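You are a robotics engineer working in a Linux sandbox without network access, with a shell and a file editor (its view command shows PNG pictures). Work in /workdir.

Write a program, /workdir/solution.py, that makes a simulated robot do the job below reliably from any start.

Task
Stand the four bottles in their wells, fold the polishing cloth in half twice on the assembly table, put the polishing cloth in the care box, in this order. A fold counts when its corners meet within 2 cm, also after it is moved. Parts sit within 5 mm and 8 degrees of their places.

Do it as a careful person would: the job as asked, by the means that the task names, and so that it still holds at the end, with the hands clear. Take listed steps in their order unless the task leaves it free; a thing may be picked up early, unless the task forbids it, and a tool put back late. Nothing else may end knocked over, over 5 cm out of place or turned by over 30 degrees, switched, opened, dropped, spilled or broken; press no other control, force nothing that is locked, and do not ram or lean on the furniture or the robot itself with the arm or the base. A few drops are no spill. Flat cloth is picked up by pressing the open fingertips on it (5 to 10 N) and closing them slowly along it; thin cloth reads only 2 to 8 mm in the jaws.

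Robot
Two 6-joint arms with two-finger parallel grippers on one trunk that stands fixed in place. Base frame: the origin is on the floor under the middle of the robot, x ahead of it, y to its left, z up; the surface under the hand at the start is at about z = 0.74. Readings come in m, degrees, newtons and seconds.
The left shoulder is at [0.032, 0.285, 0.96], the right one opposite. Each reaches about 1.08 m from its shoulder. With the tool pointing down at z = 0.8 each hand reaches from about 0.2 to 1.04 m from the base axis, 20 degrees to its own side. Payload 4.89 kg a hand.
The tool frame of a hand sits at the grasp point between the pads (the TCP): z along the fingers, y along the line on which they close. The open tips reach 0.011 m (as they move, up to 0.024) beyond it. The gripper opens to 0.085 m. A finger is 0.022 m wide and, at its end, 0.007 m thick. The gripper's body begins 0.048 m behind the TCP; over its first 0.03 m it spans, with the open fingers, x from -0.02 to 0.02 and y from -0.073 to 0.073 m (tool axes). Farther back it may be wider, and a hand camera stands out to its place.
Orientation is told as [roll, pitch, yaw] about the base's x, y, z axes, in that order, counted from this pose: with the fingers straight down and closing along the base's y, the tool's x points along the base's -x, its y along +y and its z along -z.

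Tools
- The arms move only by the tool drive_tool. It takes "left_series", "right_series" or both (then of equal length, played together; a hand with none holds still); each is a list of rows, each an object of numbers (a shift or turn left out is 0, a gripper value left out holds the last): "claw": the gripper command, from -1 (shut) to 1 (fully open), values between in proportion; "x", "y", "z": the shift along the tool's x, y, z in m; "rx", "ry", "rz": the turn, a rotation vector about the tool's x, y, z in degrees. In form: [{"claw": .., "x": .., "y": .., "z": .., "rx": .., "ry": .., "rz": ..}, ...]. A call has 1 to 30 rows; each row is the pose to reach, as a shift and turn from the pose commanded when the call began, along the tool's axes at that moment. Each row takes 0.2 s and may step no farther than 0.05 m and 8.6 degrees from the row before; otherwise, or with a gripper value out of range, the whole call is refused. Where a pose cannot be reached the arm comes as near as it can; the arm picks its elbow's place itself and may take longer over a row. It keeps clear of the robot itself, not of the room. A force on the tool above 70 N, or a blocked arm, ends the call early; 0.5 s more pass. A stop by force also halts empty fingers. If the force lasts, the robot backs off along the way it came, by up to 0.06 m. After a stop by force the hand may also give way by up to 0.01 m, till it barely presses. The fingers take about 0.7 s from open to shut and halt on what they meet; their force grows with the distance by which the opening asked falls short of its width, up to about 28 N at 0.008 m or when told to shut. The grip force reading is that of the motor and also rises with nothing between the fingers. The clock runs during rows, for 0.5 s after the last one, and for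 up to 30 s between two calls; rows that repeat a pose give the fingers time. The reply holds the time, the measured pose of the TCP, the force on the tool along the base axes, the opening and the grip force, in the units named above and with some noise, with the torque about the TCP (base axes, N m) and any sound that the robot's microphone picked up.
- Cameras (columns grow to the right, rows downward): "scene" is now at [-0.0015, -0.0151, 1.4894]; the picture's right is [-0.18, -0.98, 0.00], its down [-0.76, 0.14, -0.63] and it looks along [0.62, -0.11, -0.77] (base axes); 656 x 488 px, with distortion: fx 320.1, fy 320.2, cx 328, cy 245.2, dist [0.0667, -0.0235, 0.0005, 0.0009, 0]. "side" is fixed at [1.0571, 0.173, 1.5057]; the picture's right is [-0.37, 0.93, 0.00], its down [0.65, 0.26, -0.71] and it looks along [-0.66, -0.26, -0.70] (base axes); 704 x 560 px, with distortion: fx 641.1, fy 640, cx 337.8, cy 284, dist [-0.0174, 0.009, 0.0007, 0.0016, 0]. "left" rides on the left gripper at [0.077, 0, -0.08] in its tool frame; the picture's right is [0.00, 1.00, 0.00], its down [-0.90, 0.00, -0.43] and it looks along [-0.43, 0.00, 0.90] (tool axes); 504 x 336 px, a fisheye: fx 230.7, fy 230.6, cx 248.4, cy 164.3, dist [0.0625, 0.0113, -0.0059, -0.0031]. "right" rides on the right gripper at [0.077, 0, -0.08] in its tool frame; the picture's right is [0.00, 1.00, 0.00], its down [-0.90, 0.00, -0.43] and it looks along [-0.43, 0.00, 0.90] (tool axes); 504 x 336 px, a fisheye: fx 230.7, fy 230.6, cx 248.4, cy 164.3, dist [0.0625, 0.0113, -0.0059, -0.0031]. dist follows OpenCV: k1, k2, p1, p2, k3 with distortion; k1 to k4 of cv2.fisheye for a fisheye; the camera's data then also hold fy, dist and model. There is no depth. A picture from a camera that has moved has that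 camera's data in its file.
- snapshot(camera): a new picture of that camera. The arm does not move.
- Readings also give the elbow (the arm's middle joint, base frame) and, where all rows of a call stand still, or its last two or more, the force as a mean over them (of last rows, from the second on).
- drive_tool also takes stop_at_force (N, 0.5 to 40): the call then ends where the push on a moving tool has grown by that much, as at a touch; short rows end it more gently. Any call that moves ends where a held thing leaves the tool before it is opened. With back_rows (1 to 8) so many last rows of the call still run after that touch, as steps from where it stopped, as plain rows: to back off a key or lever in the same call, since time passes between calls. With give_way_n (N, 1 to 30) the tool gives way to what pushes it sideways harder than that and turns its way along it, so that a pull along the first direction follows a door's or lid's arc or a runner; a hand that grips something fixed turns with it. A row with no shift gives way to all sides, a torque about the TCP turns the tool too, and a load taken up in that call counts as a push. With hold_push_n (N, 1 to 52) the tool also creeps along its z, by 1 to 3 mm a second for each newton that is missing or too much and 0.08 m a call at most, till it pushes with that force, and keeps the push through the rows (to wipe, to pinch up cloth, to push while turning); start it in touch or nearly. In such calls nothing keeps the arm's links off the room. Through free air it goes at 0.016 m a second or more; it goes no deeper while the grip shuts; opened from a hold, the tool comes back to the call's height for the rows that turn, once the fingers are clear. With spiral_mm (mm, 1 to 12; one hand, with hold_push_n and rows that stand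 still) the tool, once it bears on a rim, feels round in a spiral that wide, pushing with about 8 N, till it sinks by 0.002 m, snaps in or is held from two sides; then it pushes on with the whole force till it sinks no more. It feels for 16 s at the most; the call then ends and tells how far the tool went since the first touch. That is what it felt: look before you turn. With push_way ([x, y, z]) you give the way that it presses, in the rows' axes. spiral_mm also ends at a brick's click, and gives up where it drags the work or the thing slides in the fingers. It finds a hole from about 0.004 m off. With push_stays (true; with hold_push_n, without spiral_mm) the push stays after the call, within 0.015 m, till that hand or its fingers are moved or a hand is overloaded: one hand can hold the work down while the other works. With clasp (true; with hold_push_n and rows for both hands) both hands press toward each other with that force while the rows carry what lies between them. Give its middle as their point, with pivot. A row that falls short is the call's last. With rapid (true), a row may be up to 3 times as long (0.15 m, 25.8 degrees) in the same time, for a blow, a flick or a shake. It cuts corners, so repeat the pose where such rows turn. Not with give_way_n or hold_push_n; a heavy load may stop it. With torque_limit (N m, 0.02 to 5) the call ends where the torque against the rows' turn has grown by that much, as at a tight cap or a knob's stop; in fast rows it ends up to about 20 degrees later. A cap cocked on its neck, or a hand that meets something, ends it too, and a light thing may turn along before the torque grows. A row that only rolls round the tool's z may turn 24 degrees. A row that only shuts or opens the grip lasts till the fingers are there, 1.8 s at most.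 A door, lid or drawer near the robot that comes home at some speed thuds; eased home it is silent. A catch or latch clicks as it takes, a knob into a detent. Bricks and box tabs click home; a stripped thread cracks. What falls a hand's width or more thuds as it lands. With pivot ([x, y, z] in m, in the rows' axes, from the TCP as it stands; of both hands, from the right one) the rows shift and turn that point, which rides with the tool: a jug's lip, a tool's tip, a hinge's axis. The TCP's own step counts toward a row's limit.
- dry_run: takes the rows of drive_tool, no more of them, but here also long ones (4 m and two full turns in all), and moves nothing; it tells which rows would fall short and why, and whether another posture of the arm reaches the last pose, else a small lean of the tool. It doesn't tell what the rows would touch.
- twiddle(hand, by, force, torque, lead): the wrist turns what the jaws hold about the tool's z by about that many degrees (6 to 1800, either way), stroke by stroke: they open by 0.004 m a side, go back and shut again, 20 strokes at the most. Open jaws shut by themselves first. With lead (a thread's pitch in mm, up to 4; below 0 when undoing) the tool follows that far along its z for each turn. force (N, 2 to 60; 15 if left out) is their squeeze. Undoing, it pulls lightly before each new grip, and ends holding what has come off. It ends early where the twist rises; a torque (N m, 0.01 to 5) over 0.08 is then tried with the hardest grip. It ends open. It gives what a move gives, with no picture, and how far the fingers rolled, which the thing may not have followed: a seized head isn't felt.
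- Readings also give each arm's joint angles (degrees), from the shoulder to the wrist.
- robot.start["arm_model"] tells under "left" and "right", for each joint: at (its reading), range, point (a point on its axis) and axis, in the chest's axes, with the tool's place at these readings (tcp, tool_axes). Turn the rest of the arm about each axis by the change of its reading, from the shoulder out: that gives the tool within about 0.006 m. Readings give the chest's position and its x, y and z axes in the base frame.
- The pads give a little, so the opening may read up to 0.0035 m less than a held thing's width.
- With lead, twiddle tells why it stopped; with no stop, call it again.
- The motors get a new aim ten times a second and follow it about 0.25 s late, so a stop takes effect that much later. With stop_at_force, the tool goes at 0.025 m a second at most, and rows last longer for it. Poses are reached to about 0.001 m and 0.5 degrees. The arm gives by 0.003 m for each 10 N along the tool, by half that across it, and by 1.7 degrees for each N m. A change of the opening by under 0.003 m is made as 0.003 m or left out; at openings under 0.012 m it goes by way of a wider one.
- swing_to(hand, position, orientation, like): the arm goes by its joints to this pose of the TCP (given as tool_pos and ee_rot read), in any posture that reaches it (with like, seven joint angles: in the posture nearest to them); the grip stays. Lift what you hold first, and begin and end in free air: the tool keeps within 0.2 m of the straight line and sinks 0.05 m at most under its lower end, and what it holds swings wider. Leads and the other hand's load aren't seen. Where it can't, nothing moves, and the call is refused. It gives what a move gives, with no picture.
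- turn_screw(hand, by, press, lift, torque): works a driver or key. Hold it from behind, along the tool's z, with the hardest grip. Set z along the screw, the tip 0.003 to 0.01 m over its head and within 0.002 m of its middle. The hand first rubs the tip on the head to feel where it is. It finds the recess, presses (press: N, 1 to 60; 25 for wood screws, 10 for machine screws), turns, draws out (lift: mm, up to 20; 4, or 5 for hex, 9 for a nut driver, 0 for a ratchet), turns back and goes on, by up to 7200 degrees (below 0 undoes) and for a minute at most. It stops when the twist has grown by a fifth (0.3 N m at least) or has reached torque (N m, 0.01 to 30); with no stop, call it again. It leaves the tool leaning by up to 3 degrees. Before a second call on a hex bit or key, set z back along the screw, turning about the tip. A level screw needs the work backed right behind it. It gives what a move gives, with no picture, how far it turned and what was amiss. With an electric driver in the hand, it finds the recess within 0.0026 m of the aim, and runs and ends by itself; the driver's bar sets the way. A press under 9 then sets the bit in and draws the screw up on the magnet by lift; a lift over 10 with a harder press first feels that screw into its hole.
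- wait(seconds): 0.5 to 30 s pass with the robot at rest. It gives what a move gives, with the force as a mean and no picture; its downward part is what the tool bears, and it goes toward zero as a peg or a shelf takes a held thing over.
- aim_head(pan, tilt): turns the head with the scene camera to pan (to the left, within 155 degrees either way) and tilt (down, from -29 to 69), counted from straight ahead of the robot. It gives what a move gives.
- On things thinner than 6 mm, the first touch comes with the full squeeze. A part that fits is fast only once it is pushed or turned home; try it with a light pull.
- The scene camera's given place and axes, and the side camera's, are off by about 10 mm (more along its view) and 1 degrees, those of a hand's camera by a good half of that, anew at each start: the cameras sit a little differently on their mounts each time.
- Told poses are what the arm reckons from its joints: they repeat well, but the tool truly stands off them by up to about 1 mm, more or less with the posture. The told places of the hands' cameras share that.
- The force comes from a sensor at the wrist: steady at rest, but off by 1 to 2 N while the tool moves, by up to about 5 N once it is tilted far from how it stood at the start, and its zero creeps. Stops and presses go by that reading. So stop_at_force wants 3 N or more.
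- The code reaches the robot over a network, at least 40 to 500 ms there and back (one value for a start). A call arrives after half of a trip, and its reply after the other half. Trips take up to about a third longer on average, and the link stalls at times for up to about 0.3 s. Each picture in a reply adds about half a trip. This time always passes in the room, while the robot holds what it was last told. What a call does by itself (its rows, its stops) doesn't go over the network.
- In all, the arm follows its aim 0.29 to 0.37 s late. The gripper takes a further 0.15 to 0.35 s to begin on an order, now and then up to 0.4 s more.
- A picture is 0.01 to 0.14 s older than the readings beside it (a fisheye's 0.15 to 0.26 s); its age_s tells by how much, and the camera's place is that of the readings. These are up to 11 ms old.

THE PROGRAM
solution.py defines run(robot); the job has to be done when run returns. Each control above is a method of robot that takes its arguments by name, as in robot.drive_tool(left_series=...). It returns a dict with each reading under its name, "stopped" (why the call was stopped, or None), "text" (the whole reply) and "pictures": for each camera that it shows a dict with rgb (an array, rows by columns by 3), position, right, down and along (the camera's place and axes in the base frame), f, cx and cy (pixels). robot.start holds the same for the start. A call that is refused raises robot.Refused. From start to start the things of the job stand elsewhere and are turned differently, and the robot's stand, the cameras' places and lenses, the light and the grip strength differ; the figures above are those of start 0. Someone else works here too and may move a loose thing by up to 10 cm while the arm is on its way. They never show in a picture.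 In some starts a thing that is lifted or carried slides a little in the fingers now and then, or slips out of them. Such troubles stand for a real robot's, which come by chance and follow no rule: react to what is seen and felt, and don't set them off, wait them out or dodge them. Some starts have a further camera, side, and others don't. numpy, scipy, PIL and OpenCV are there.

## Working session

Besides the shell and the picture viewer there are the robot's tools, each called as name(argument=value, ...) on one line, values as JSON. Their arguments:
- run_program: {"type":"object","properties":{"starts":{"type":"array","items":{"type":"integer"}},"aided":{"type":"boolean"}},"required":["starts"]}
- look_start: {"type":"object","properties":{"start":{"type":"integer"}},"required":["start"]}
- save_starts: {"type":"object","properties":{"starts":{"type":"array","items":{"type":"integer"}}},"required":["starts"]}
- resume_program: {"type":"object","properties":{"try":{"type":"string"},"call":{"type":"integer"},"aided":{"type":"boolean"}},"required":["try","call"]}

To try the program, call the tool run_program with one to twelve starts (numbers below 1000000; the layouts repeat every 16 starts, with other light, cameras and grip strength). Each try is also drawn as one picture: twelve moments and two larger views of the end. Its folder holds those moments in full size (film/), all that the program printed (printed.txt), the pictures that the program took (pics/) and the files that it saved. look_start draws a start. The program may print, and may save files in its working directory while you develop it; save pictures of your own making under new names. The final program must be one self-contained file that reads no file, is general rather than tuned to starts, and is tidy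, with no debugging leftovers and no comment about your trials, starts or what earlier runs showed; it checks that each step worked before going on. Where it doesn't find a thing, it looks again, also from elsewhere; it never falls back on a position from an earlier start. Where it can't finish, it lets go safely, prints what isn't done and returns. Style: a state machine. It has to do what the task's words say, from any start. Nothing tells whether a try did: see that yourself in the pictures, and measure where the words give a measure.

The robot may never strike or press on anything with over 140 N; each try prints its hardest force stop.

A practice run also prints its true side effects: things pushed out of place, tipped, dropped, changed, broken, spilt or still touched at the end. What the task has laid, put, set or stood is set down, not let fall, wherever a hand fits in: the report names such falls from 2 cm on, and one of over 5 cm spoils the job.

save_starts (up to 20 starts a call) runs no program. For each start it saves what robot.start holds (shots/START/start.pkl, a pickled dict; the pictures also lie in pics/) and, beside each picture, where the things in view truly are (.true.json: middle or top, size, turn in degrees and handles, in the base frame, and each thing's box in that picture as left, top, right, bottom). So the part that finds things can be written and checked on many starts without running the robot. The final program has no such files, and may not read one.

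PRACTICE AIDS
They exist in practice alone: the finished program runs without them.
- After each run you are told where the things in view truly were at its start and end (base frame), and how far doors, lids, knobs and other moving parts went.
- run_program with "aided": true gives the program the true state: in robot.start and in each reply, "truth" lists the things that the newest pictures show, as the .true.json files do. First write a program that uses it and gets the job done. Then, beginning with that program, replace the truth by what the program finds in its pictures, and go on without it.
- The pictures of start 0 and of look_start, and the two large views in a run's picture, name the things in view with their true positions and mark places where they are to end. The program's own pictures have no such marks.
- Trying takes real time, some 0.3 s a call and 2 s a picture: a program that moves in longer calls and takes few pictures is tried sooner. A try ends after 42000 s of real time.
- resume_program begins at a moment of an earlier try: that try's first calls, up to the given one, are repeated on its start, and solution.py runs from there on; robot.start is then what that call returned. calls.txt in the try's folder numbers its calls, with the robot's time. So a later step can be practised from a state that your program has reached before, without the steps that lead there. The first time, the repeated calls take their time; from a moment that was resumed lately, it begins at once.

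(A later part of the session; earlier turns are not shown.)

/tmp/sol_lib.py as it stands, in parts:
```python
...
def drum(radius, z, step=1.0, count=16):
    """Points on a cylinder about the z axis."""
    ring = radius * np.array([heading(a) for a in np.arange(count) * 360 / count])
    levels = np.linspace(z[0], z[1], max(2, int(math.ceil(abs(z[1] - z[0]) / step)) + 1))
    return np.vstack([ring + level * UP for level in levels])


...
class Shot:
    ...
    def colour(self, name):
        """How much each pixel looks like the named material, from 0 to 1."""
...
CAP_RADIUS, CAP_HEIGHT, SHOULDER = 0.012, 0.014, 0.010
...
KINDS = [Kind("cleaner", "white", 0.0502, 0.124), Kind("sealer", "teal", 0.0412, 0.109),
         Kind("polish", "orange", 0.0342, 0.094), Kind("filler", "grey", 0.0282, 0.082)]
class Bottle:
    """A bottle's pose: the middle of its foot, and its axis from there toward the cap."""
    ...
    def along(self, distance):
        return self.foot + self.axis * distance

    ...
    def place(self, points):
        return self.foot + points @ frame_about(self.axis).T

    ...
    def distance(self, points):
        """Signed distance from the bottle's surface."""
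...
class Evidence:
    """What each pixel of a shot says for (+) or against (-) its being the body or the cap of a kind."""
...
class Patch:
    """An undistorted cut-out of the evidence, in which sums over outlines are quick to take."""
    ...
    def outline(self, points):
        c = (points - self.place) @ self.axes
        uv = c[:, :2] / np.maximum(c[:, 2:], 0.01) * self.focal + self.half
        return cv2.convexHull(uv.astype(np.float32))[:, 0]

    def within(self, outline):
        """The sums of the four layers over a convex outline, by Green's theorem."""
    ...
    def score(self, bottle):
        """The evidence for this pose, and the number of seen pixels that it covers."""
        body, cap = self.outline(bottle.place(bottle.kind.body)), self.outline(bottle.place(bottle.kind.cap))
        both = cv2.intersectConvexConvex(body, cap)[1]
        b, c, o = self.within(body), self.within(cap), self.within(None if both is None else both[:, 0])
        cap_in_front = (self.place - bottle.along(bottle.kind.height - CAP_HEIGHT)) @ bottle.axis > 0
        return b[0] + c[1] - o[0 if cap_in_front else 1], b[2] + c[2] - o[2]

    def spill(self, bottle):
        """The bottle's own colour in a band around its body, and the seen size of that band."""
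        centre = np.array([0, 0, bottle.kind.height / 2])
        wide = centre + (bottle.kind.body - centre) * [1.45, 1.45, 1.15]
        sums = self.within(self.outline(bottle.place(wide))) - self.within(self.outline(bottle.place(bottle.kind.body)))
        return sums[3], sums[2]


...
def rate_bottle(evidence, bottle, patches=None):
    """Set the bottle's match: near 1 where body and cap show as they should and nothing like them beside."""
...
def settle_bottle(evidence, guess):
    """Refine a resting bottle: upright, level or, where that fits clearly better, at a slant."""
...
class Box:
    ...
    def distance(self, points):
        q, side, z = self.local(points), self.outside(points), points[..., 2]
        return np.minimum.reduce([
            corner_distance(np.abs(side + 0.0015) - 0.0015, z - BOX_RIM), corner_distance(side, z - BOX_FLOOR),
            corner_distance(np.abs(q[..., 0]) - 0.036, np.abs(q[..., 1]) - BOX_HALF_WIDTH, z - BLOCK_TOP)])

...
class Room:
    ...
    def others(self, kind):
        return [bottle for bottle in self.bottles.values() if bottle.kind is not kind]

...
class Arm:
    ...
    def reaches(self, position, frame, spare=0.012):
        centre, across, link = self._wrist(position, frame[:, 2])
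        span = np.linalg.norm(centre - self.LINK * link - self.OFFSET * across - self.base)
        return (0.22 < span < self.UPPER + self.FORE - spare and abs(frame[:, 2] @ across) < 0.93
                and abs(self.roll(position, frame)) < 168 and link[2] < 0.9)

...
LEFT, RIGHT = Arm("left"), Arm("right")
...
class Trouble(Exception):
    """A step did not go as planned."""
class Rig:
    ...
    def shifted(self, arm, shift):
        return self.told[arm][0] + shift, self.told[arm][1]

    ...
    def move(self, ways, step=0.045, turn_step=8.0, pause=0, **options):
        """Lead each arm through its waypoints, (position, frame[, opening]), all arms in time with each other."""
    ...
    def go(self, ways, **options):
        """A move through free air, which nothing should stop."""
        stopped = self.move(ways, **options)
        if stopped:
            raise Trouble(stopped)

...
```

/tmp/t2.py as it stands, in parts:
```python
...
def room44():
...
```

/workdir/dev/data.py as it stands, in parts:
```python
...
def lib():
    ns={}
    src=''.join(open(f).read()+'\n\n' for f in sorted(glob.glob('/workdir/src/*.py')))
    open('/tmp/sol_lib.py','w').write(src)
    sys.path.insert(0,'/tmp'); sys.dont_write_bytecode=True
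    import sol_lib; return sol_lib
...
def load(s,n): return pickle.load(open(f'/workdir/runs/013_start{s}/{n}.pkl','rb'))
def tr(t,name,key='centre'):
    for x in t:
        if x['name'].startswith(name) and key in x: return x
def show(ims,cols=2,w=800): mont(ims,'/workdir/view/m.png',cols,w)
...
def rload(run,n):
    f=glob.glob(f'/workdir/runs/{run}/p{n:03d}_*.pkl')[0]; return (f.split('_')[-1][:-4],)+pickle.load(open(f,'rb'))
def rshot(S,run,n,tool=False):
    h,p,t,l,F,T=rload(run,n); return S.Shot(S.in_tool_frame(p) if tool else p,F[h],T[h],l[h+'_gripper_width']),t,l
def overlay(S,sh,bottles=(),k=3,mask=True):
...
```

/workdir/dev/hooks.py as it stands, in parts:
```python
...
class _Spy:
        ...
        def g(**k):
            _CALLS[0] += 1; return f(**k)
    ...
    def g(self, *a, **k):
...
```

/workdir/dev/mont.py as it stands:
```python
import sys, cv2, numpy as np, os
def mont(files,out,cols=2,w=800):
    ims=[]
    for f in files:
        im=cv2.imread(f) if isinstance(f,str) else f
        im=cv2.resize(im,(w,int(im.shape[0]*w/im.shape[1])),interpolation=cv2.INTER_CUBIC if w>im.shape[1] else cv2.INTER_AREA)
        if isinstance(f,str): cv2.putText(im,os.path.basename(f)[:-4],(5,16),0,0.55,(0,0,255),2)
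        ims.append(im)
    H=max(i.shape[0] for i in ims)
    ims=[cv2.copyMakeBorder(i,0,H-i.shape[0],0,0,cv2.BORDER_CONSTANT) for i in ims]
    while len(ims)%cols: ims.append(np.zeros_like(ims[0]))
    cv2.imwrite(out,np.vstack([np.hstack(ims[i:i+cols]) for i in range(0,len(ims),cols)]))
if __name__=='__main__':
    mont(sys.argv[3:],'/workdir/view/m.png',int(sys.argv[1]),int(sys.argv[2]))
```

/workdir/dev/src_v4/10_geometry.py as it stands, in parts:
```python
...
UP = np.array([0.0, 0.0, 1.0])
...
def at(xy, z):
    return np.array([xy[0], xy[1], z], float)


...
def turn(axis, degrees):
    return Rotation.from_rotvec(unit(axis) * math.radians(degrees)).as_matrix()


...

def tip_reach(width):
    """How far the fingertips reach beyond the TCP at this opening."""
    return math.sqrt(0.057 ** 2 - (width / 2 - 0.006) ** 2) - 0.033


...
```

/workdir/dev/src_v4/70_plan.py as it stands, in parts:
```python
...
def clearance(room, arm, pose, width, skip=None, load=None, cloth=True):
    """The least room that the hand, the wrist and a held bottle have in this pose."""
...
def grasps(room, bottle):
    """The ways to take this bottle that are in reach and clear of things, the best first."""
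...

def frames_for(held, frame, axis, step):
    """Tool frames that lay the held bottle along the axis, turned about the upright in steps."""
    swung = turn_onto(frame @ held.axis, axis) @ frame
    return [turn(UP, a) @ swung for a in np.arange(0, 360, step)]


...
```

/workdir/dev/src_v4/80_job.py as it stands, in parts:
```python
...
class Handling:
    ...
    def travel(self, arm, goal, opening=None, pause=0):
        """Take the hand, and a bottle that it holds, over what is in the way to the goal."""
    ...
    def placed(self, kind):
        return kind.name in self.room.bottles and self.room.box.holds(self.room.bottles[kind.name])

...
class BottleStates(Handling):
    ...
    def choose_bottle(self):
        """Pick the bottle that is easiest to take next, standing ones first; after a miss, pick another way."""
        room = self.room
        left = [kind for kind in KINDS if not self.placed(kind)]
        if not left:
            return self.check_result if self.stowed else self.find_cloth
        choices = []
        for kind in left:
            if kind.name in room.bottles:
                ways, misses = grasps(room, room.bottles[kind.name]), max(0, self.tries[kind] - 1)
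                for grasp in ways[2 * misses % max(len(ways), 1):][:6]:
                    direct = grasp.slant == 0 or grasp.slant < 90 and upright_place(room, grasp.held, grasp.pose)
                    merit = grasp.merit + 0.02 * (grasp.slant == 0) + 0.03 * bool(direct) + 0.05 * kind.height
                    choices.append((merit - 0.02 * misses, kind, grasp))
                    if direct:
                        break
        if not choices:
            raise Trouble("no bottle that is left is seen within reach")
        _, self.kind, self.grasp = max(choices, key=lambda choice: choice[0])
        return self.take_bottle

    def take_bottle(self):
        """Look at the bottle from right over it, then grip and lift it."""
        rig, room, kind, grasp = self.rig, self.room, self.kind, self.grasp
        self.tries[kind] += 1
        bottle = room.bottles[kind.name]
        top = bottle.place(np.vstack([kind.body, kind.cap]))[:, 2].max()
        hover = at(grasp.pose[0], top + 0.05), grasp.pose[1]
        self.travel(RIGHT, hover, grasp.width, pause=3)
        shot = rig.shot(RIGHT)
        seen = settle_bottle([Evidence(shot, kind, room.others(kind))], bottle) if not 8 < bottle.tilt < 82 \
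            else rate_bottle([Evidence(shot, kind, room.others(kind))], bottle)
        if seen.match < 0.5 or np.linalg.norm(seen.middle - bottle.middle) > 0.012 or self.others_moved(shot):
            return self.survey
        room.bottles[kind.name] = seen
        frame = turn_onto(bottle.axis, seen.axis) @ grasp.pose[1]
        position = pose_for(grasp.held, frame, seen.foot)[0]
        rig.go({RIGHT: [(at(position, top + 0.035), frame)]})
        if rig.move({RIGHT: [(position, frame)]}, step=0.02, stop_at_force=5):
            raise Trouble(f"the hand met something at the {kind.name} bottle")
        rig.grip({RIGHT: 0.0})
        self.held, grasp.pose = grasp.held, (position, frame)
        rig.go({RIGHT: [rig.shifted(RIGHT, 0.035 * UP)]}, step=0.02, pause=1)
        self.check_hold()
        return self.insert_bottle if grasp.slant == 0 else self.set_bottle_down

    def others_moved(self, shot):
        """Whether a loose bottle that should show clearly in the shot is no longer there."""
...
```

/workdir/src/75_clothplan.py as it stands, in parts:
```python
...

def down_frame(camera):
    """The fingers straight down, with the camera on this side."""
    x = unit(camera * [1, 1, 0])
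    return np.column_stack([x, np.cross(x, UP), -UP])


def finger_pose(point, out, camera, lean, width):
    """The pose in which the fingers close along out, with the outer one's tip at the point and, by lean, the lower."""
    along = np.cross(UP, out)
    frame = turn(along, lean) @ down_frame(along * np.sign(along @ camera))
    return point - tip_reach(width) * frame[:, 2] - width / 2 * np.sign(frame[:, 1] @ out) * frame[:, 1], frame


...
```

```bash
cd /workdir; python3 - <<'E'
p='dev/data.py'; s=open(p).read()
s=s.replace("h,p,t,l,F,T=rload(run,n); return","h,p,t,l,F,T=rload(run,n); F,T=rload(run,max(n,3))[4:]; return")
open(p,'w').write(s)
E
python3 /tmp/t2.py
```

```text
sealer [ 0.4078 -0.1241  0.7601] [-0.2079  0.9781  0.    ]
   50 0.3 ['R1 c-12.3 nc-12.3', 'R1 c-12.3 nc-12.3']
   50 0.4 ['R1 c-12.0 nc-11.6', 'R1 c-12.0 nc-11.6']
   50 0.5 ['R1 c-13.5 nc-9.8', 'R1 c-13.5 nc-9.8']
   50 0.6 ['R1 c-14.3 nc-6.5', 'R1 c-14.3 nc-6.5']
   50 0.69 ['R1 c-14.1 nc-5.7', 'R1 c-14.1 nc-5.7']
   50 0.77 ['R1 c-13.4 nc-0.9', 'R1 c-13.4 nc-0.9']
   65 0.3 ['R1 c-12.7 nc-12.7', 'R1 c-12.7 nc-12.7']
   65 0.4 ['R1 c-12.8 nc-12.8', 'R1 c-12.8 nc-12.8']
   65 0.5 ['R1 c-10.6 nc-10.6', 'R1 c-10.6 nc-10.6']
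   65 0.6 ['R1 c-11.5 nc-7.7', 'R1 c-11.5 nc-7.7']
   65 0.69 ['R1 c-13.3 nc-7.2', 'R1 c-13.3 nc-7.2']
   65 0.77 ['R1 c-13.0 nc-0.5', 'R1 c-13.0 nc-0.5']
   90 0.3 ['R1 c-11.6 nc-11.6', 'R1 c-11.6 nc-11.6']
   90 0.4 ['R1 c-11.6 nc-11.6', 'R1 c-11.6 nc-11.6']
   90 0.5 ['R1 c-11.8 nc-10.2', 'R1 c-11.8 nc-10.2']
   90 0.6 ['R1 c-11.9 nc-9.4', 'R1 c-11.9 nc-9.4']
   90 0.69 ['R1 c-13.0 nc-5.5', 'R1 c-13.0 nc-5.5']
   90 0.77 ['R1 c-14.1 nc2.9', 'R1 c-14.1 nc2.9']
filler [ 0.3772 -0.1572  0.7549] [-0.2578  0.9662  0.    ]
   50 0.3 ['R1 c-15.3 nc-15.3', 'R1 c-15.3 nc-15.3']
   50 0.4 ['R1 c-15.2 nc-15.2', 'R1 c-15.2 nc-15.2']
   50 0.5 ['R1 c-14.8 nc-14.8', 'R1 c-14.8 nc-14.8']
   50 0.6 ['R1 c-14.4 nc-14.4', 'R1 c-14.4 nc-14.4']
   50 0.69 ['R1 c-14.0 nc-14.0', 'R1 c-14.0 nc-14.0']
   50 0.77 ['R1 c-13.7 nc-13.7', 'R1 c-13.7 nc-13.7']
   65 0.3 ['R1 c-15.4 nc-15.4', 'R1 c-15.4 nc-15.4']
   65 0.4 ['R1 c-15.2 nc-15.2', 'R1 c-15.2 nc-15.2']
   65 0.5 ['R1 c-14.8 nc-14.8', 'R1 c-14.8 nc-14.8']
   65 0.6 ['R1 c-14.4 nc-14.4', 'R1 c-14.4 nc-14.4']
   65 0.69 ['R1 c-14.1 nc-14.1', 'R1 c-14.1 nc-14.1']
   65 0.77 ['R1 c-13.7 nc-13.7', 'R1 c-13.7 nc-13.7']
   90 0.3 ['R1 c-14.2 nc-14.2', 'R1 c-14.2 nc-14.2']
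   90 0.4 ['R1 c-14.5 nc-14.5', 'R1 c-14.5 nc-14.5']
   90 0.5 ['R1 c-14.1 nc-14.1', 'R1 c-14.1 nc-14.1']
   90 0.6 ['R1 c-13.8 nc-13.8', 'R1 c-13.8 nc-13.8']
   90 0.69 ['R1 c-13.4 nc-13.4', 'R1 c-13.4 nc-13.4']
   90 0.77 ['R1 c-13.1 nc-13.1', 'R1 c-13.1 nc-13.1']
```

```bash
cd /workdir; python3 - <<'E'
p='src/70_plan.py'; s=open(p).read()
s=s.replace('''def frames_for(''','''def slides(room, bottle):
    """The ways to slide a lying bottle with the fingertips astride its back, as (cost, tool pose, shift)."""
    kind, width = bottle.kind, 1.5 * bottle.kind.radius
    position = bottle.along(0.42 * kind.height) + (0.66 * kind.radius + tip_reach(width)) * UP
    frames = [frame for frame in (down_frame(bottle.axis), down_frame(-bottle.axis))
              if RIGHT.reaches(position, frame) and clearance(room, RIGHT, (position, frame), width, kind) > 0.001]
    skin = bottle.place(np.vstack([drum(kind.radius, (0.0, kind.height - CAP_HEIGHT), 0.012, 12), kind.cap]))
    inland = ndimage.distance_transform_edt(room.table) * room.grid.cell
    least_gap = min(room.distance(skin, kind).min(), 0.004) - 0.0015
    found = []
    for shift in np.array([reach * turn(UP, a) @ frames[0][:, 0] for reach in (0.03, 0.06, 0.09)
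                           for a in range(0, 360, 30)] if frames else []):
        swept = skin + np.linspace(0.1, 1, 10)[:, None, None] * shift
        pushed = room.at(room.cloth, swept).max()
        if room.distance(swept, kind).min() > least_gap and pushed < 0.045 and RIGHT.reaches(position + shift, frames[0]) \\
                and room.at(inland, bottle.middle + shift) > 0.055:
            found.append((0.05 * np.linalg.norm(shift) + 0.2 * pushed, (position, frames[0]), shift))
    return found


def best_slide(room, kinds):
    """The slide of one of these bottles after which one of them is best taken: its kind, tool pose and shift."""
    best = -np.inf, None
    for kind in kinds:
        bottle = room.bottles[kind.name]
        for cost, pose, shift in slides(room, bottle) if bottle.tilt > 45 else []:
            room.bottles[kind.name] = bottle.moved(np.eye(3), shift)
            merit = max([grasp.merit for other in kinds for grasp in grasps(room, room.bottles[other.name])], default=-np.inf)
            if merit - cost > best[0]:
                best = merit - cost, (kind, pose, shift)
        room.bottles[kind.name] = bottle
    return best[1]


def frames_for(''')
open(p,'w').write(s)
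p='src/75_clothplan.py'; s=open(p).read()
blk=s[s.index('def down_frame'):s.index('def finger_pose')]
s=s.replace(blk,''); open(p,'w').write(s)
p='src/10_geometry.py'; s=open(p).read()
s=s.replace('def tip_reach',blk+'def tip_reach'); open(p,'w').write(s)
p='src/80_job.py'; s=open(p).read()
s=s.replace('''        if not choices:
            raise Trouble("no bottle that is left is seen within reach")
''','''        if not choices:
            return self.make_room
''')
s=s.replace('''    def take_bottle(self):''','''    def make_room(self):
        """Where the fingers fit beside no bottle, slide a lying one away from what hems it in."""
        rig, room = self.rig, self.room
        slide = best_slide(room, [kind for kind in KINDS if kind.name in room.bottles and not self.placed(kind)])
        if slide is None:
            raise Trouble("no bottle that is left is seen within reach")
        self.kind, (position, frame), shift = slide
        bottle = room.bottles[self.kind.name]
        self.travel(RIGHT, (position + 0.06 * UP, frame), 1.5 * self.kind.radius, pause=3)
        seen = self.see_bottle(bottle)
        if seen is not None:
            position = position + (seen.middle - bottle.middle) * [1, 1, 0]
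            rig.go({RIGHT: [(position + 0.012 * UP, frame)]})
            if rig.move({RIGHT: [(position - 0.006 * UP, frame)]}, step=0.004, stop_at_force=3):
                press = rig.shifted(RIGHT, -0.001 * UP)[0]
                rig.go({RIGHT: [(press, frame), (press + shift, frame)]}, step=0.008, pause=1)
            rig.move({RIGHT: [rig.shifted(RIGHT, 0.06 * UP)]}, step=0.02)
        return self.survey

    def see_bottle(self, bottle):
        """The bottle as the right hand sees it from close by; None if it or another one has moved."""
        shot = self.rig.shot(RIGHT)
        evidence = [Evidence(shot, bottle.kind, self.room.others(bottle.kind))]
        seen = rate_bottle(evidence, bottle) if 8 < bottle.tilt < 82 else settle_bottle(evidence, bottle)
        moved = seen.match < 0.5 or np.linalg.norm(seen.middle - bottle.middle) > 0.012 or self.others_moved(shot)
        return None if moved else seen

    def take_bottle(self):''')
s=s.replace('''        shot = rig.shot(RIGHT)
        seen = settle_bottle([Evidence(shot, kind, room.others(kind))], bottle) if not 8 < bottle.tilt < 82 \\
            else rate_bottle([Evidence(shot, kind, room.others(kind))], bottle)
        if seen.match < 0.5 or np.linalg.norm(seen.middle - bottle.middle) > 0.012 or self.others_moved(shot):
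            return self.survey
''','''        seen = self.see_bottle(bottle)
        if seen is None:
            return self.survey
''')
open(p,'w').write(s)
E
cat > /tmp/t3.py <<'E'
import sys,time; sys.path.insert(0,'/workdir/dev')
from data import *
S=lib(); room=pickle.load(open('/tmp/room44.pkl','rb'))
K={k.name:k for k in S.KINDS}
for n,b in room.bottles.items(): b.kind=K[n]
for n in('sealer','filler'):
    for c,p,s in S.slides(room,room.bottles[n]): print(n,'%.4f'%c,s)
t=time.time(); r=S.best_slide(room,[K['sealer'],K['filler']]); print(r and (r[0].name,r[1][0],r[2]),time.time()-t)
b=room.bottles[r[0].name]; room.bottles[r[0].name]=b.moved(np.eye(3),r[2])
for n in('sealer','filler'): print(n,[(g.slant,round(g.merit,4),round(g.width,3)) for g in S.grasps(room,room.bottles[n])[:4]])
E
python3 /tmp/t3.py
```

```text
sealer 0.0016 [-0.0062  0.0293  0.    ]
sealer 0.0094 [ 0.0285 -0.0093  0.    ]
sealer 0.0100 [0.0223 0.0201 0.    ]
sealer 0.0073 [0.0093 0.0285 0.    ]
sealer 0.0030 [-0.0125  0.0587  0.    ]
sealer 0.0046 [-0.0187  0.088   0.    ]
('sealer', array([ 0.4097, -0.1326,  0.7969]), array([-0.0187,  0.088 ,  0.    ])) 11.266246318817139
sealer [(50, np.float64(0.0298), 0.053), (45, np.float64(0.0295), 0.053), (50, np.float64(0.0293), 0.063), (45, np.float64(0.0292), 0.063)]
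filler [(50, 0.0409, 0.05), (50, 0.0399, 0.05), (57, 0.039, 0.05), (45, 0.0388, 0.05)]
```

```bash
cd /workdir; grep -v "^      play" runs/054_start34/printed.txt | cut -c1-300 | sed -n 1,42p
```

```text
[    0 real, t   0.0, call 0, pic 0] calibrate 
[   31 real, t   6.8, call 4, pic 2] survey 
   box [ 0.7865 -0.2864  0.    ] 0.1 | cleaner [ 0.8009 -0.0757  0.8134] t0 m0.55 | sealer [ 0.5323 -0.1289  0.8042] t0 m0.80 | polish [ 0.6093 -0.0586  0.7968] t0 m0.46 | filler [ 0.5206 -0.0616  0.7894] t0 m0.63
[   73 real, t  13.3, call 10, pic 5] choose_bottle 
    cleaner slant 0 merit 0.041 w 0.072 [ 0.8009 -0.0757  0.8374] [ 0.  0. 75.]
[   74 real, t  13.3, call 10, pic 5] take_bottle cleaner
    hold pic 7 found-planned [-1.1  0.   0.9] 1.0 deg m0.99  w 0.0487 ('err', array([ 0.2, -0.9, -0.1]), 0, 0.2)
[  152 real, t  35.4, call 17, pic 7] insert_bottle cleaner
    hold pic 8 found-planned [-1.3  0.   2.1] 0.5 deg m1.00  w 0.0487 ('err', array([ 0. , -0.4,  0.2]), 0, 0.2)
[  221 real, t  47.6, call 25, pic 9] check_well 
     m0.90
[  223 real, t  47.6, call 26, pic 10] choose_bottle cleaner
    sealer slant 0 merit 0.041 w 0.063 [ 0.5323 -0.1289  0.8207] [ 0.  0. 75.]
[  224 real, t  47.6, call 26, pic 10] take_bottle sealer
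    hold pic 12 found-planned [-2.8  0.   1.6] 0.0 deg m0.94  w 0.0399 ('err', array([ 0.1, -1.5, -2.6]), 0, 0.1)
[  278 real, t  61.0, call 33, pic 12] insert_bottle sealer
    hold pic 13 found-planned [-2.4  0.   0.1] 0.7 deg m0.94  w 0.0399 ('err', array([-0.3, -1.3, -2.4]), 0, 0.2)
[  357 real, t  74.2, call 41, pic 14] check_well 
     m0.89
[  360 real, t  74.2, call 42, pic 15] choose_bottle sealer
    polish slant 0 merit 0.041 w 0.056 [ 0.6093 -0.0586  0.8078] [ 0.  0. 75.]
[  360 real, t  74.2, call 42, pic 15] take_bottle polish
[  378 real, t  78.1, call 44, pic 16] survey 
   box [ 0.7869 -0.2869  0.    ] 0.2 | cleaner [ 0.7873 -0.2629  0.8171] t0 m0.88 | sealer [ 0.7865 -0.2025  0.8084] t0 m0.86 | polish [ 0.6091 -0.0585  0.7965] t0 m0.47 | filler [ 0.5208 -0.0619  0.7899] t0 m0.68
[  419 real, t  86.1, call 50, pic 19] choose_bottle polish
    polish slant 0 merit 0.041 w 0.056 [ 0.6091 -0.0585  0.8075] [ 0.  0. 75.]
[  419 real, t  86.1, call 50, pic 19] take_bottle polish
[  458 real, t  97.7, call 52, pic 20] survey 
   box [ 0.7868 -0.2869  0.    ] -0.1 | cleaner [ 0.7869 -0.2632  0.819 ] t0 m0.89 | sealer [ 0.7861 -0.2033  0.8105] t0 m0.84 | polish [ 0.609  -0.0589  0.7967] t0 m0.46 | filler [ 0.5207 -0.0622  0.7899] t0 m0.71
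[  504 real, t 105.9, call 58, pic 23] choose_bottle polish
    filler slant 0 merit 0.041 w 0.050 [ 0.5207 -0.0622  0.8069] [ 0.  0. 90.]
[  504 real, t 105.9, call 58, pic 23] take_bottle filler
    hold pic 25 found-planned [ 1.4  0.  -4.2] 2.5 deg m1.00  w 0.0283 ('err', array([ 0.3,  0.1, -1.4]), 0, 0.2)
[  587 real, t 127.1, call 65, pic 25] insert_bottle filler
    hold pic 26 found-planned [2.3 0.  1.2] 1.9 deg m0.82  w 0.0283 ('err', array([-0.1,  1.1,  3.5]), 0, 0.2)
[  667 real, t 144.1, call 73, pic 27] check_well 
     m0.76
[  669 real, t 144.1, call 74, pic 28] choose_bottle filler
    polish slant 0 merit 0.041 w 0.056 [ 0.609  -0.0589  0.8077] [ 0.  0. 90.]
[  669 real, t 144.1, call 74, pic 28] take_bottle polish
    hold pic 30 found-planned [-1.7  0.   1. ] 0.0 deg m1.00  w 0.0332 ('err', array([ 0.6, -0.7, -2.1]), 0, 0.2)
[  708 real, t 156.5, call 81, pic 30] insert_bottle polish
```

```bash
cd /workdir; cat > /tmp/t4.py <<'E'
import sys,time; sys.path.insert(0,'/workdir/dev')
from data import *
S=lib()
ims=[]
for n in (3,16,29):
    sh,t,l=rshot(S,'054_start34',n)
    im=sh.rgb.astype(np.uint8)[...,::-1]
    o=sh.colour('orange'); k=sh.colour('black'); w=sh.colour('white')
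    ims+= [im.copy(), (np.dstack([w,k,o])*255).astype(np.uint8)]
    print(n, rload('054_start34',n)[5])
show(ims,2,756)
E
python3 /tmp/t4.py
```

```text
3 {'left': array([ 0.1156, -0.272 ], dtype=float32), 'right': array([ 0.121 , -0.2685], dtype=float32)}
16 {'left': array([ 0.1156, -0.272 ], dtype=float32), 'right': array([ 0.121 , -0.2685], dtype=float32)}
29 {'left': array([ 0.1156, -0.272 ], dtype=float32), 'right': array([ 0.121 , -0.2685], dtype=float32)}
```

View /workdir/view/m.png

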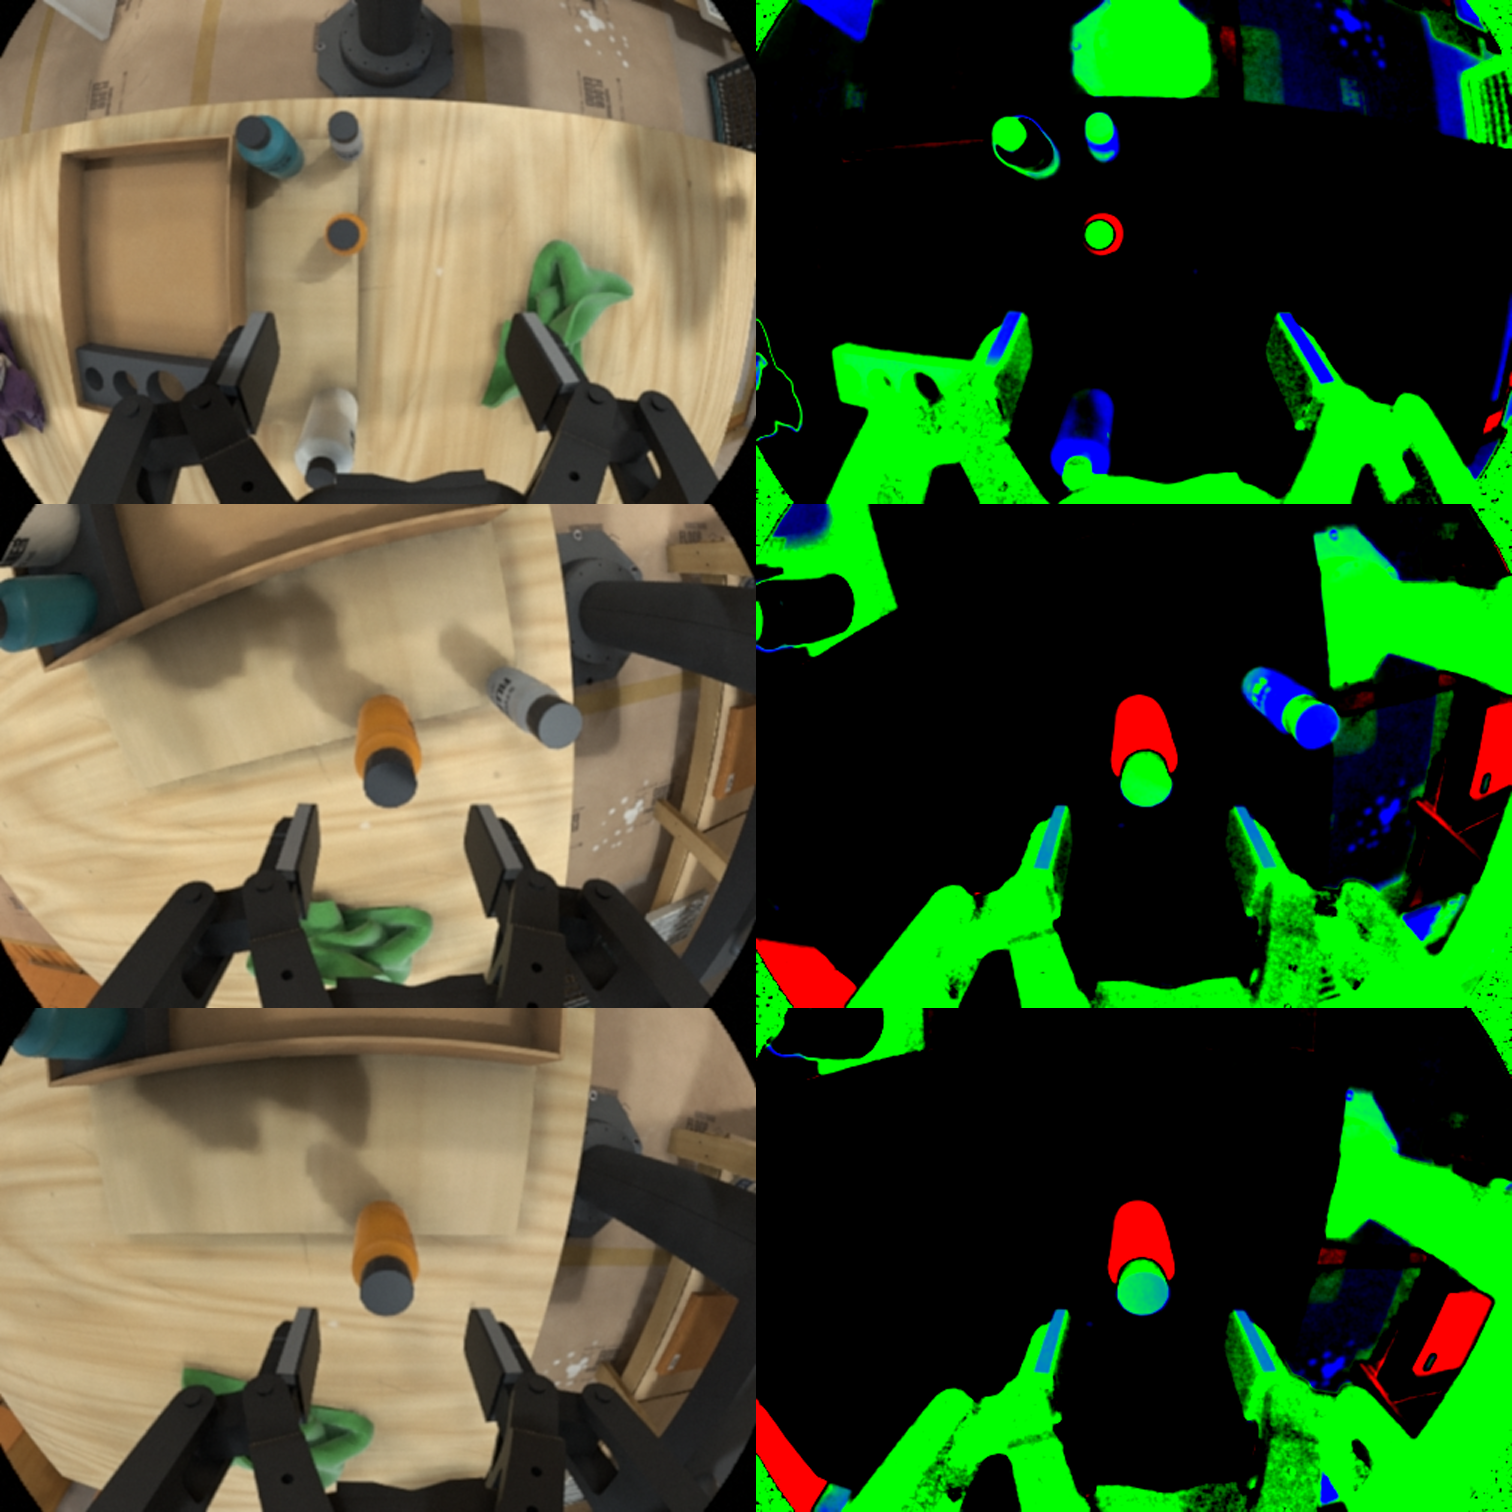

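```bash
cd /workdir; cat > /tmp/t5.py <<'E'
import sys,time; sys.path.insert(0,'/workdir/dev')
from data import *
S=lib()
K={k.name:k for k in S.KINDS}
ims=[]
for n in (3,4,5):
    sh,t,l=rshot(S,'054_start34',n)
    bs=[]
    for name in K:
        x=tr(t,name+' bottle')
        if not x: continue
        b=S.Bottle(K[name],np.array(x['centre'])-K[name].height/2*S.UP,S.UP); bs.append(b)
        e=S.Evidence(sh,K[name]); p=S.Patch(e,b.middle,b.kind.height/2+0.03)
        print(n,name,np.round(p.score(b)),np.round(p.spill(b)),np.round(p.within(p.outline(b.place(b.kind.cap)))),'%.2f'%S.rate_bottle([e],b).match)
    o=sh.colour('orange'); k=sh.colour('black'); w=sh.colour('white')
    ims+= [overlay(S,sh,bs,2), (np.dstack([w,k,o])*255).astype(np.uint8)]
show(ims[2:],2,900)
E
python3 /tmp/t5.py
```

```text
3 cleaner [ 376. 1635.] [  21. 1040.] [  2. 135. 157.   8.] 0.23
3 sealer [ 950. 1265.] [  11. 1092.] [  4. 319. 379.  24.] 0.75
3 polish [316. 608.] [ 25. 683.] [-51. 197. 355.  14.] 0.39
3 filler [454. 574.] [ 63. 456.] [196. 240. 329. 226.] 0.79
4 cleaner [1293. 1928.] [  40. 1745.] [ 28. 326. 429.  45.] 0.67
4 sealer [1085. 1307.] [   7. 1025.] [ 10. 316. 327.  11.] 0.83
4 polish [299. 868.] [ 32. 708.] [-231. -131.  345.    4.] 0.21
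4 filler [368. 645.] [ 92. 446.] [182. 115. 261. 190.] 0.56
5 cleaner [1315. 1903.] [  42. 1366.] [-14. 236. 336.  22.] 0.69
5 sealer [688. 891.] [  3. 596.] [ 4. 14. 20.  4.] 0.77
5 polish [410. 851.] [ 33. 597.] [-168. -105.  235.    1.] 0.33
5 filler [232. 527.] [ 63. 336.] [ 90.  10. 155. 100.] 0.44
```

View /workdir/view/m.png

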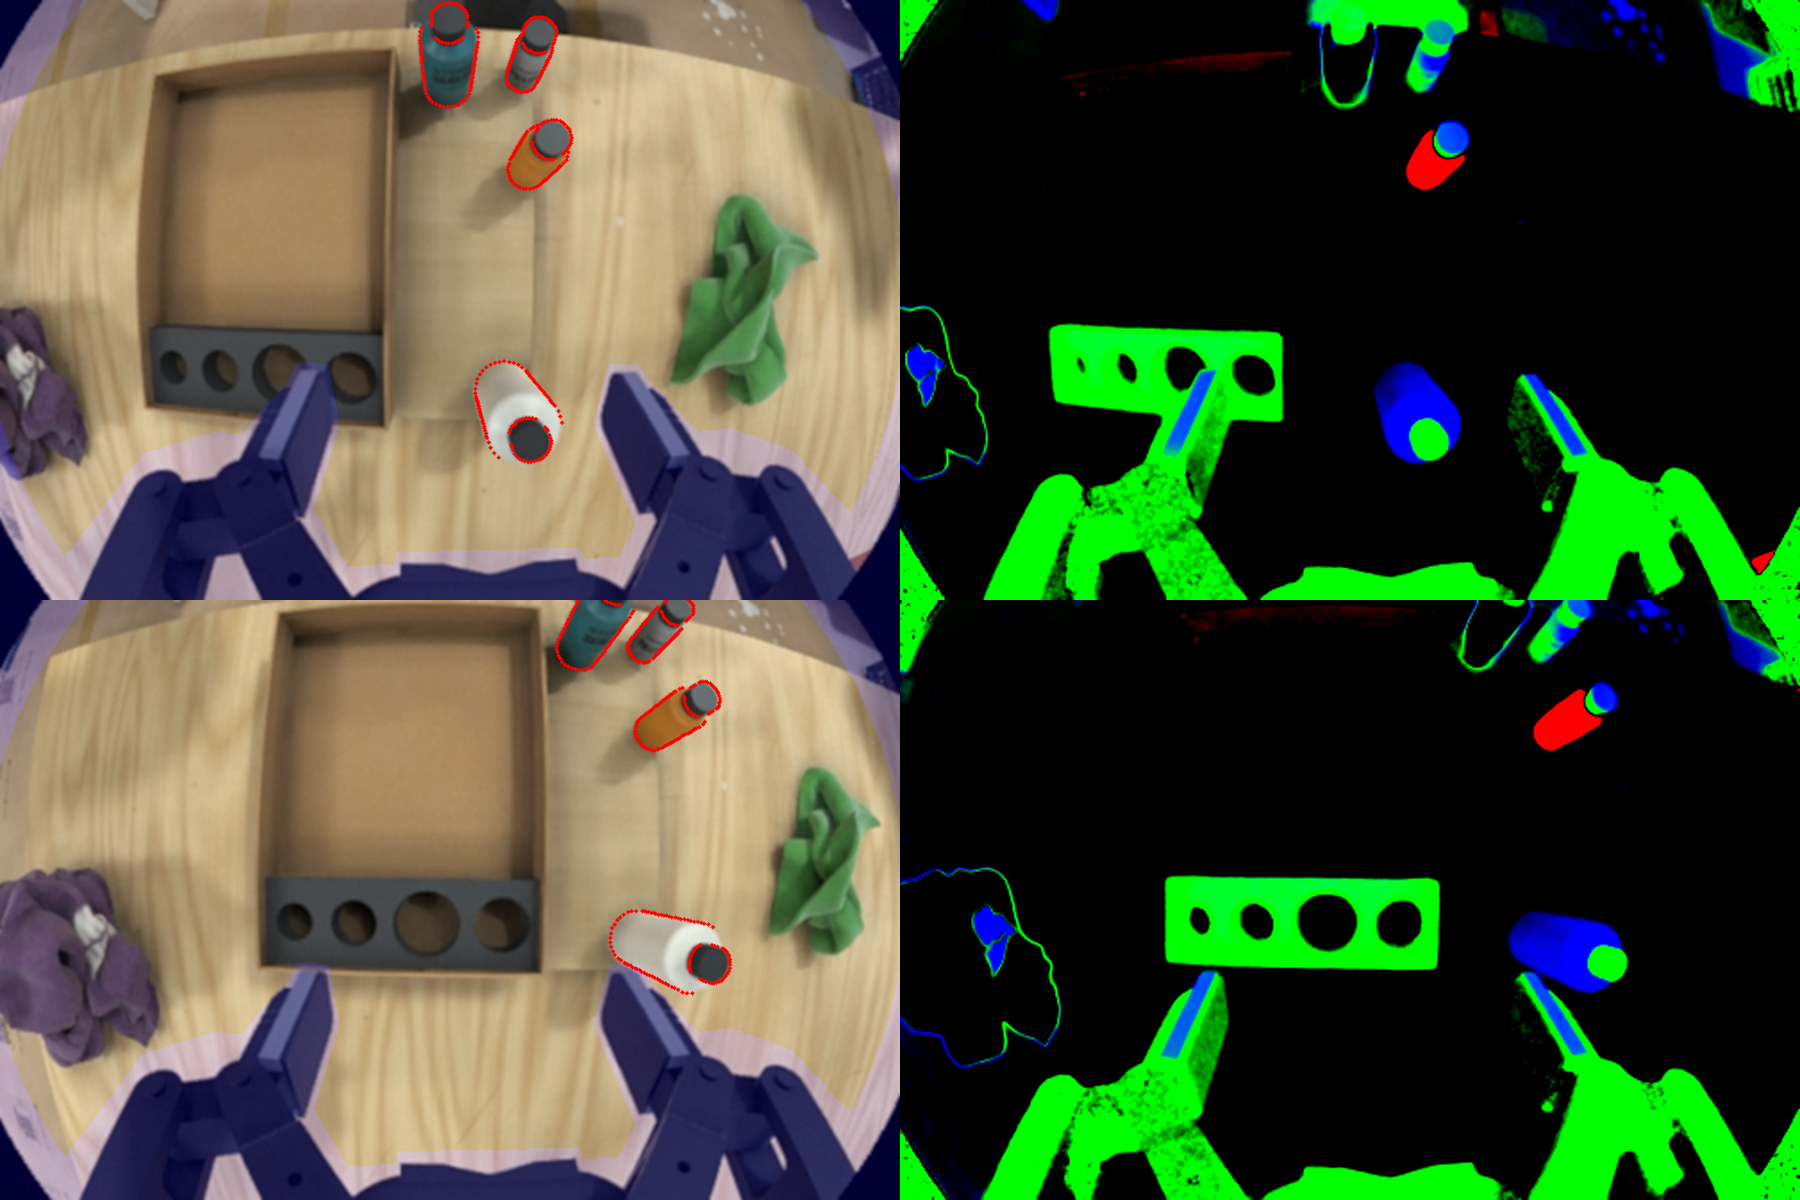

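```bash
cd /workdir; ls -d runs/*/ | while read d; do [ -f $d/p005_right.pkl ] && grep -q "survey" $d/printed.txt && echo -n "$(basename $d) "; done; echo; ls runs/013_start17 | head -30; ls dev
```

```text
014_start0 014_start1 015_start0 051_start33 054_start34 054_start37 054_start44 
a_left.pkl
a_left.png
a_right.pkl
a_right.png
a_scene.pkl
a_scene.png
b_left.pkl
b_left.png
b_right.pkl
b_right.png
c_left.pkl
c_left.png
c_right.pkl
c_right.png
calls.txt
d_right.pkl
d_right.png
e_right.pkl
e_right.png
f_right.pkl
f_right.png
film
film.png
pics
printed.txt
solution.py
base.py
build.sh
data.py
e1.py
e10.py
e11.py
e12.py
e13.py
e14.py
e15.py
e3.py
exp1.py
exp10.py
exp11.py
exp12.py
exp2.py
exp3.py
exp4.py
exp5.py
exp6.py
exp7.py
exp8.py
exp9.py
fingerba.py
h2.py
harness.py
hooks.py
k.py
mont.py
nobottles.py
p.py
queue
sol_015.py
src_v1
src_v2
src_v3
src_v4
st0.py
t_bottles.py
t_cloth0.py
t_cloth1.py
t_cloth2.py
t_cloth3.py
t_held.py
t_ob.py
t_plan.py
t_reach.py
t_room.py
vc.py
views.py
vr.py
vw.py
vz.py
wellba.py
```

```bash
cd /workdir; cat dev/t_bottles.py | head -50
```

```text
import sys,time; sys.path.insert(0,'/workdir/dev')
from data import *
S=lib(); F=fixes(S)
names=sys.argv[1].split(',')
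for s in STARTS:
    T=alltruth(s); shots=[shot(S,F,s,n) for n in names]; bc=np.array(T['care kit board']['centre']); tc=np.array(T['assembly table_top']['top'])
    def support(P):
        z=np.where((abs(P[...,0]-bc[0])<0.16)&(abs(P[...,1]-bc[1])<0.18),0.746,0.746)
        return np.where((abs(P[...,0]-tc[0])<0.42)&(abs(P[...,1]-tc[1])<0.67),z,np.nan)
    found=[]; o=[]; t0=time.time()
    for k in S.KINDS:
        b=S.find_bottle(shots,k,found,support); x=T[k.name+' bottle']
        if b is None: o.append(k.name+' NONE'); continue
        found.append(b); o.append('%s %s t%2.0f/%2d m%.2f'%(k.name[:3],((b.middle-x['centre'])*1000).round(1),b.tilt,x['tilt'],b.match))
    print(s,' | '.join(o),'%.1fs'%(time.time()-t0))
```

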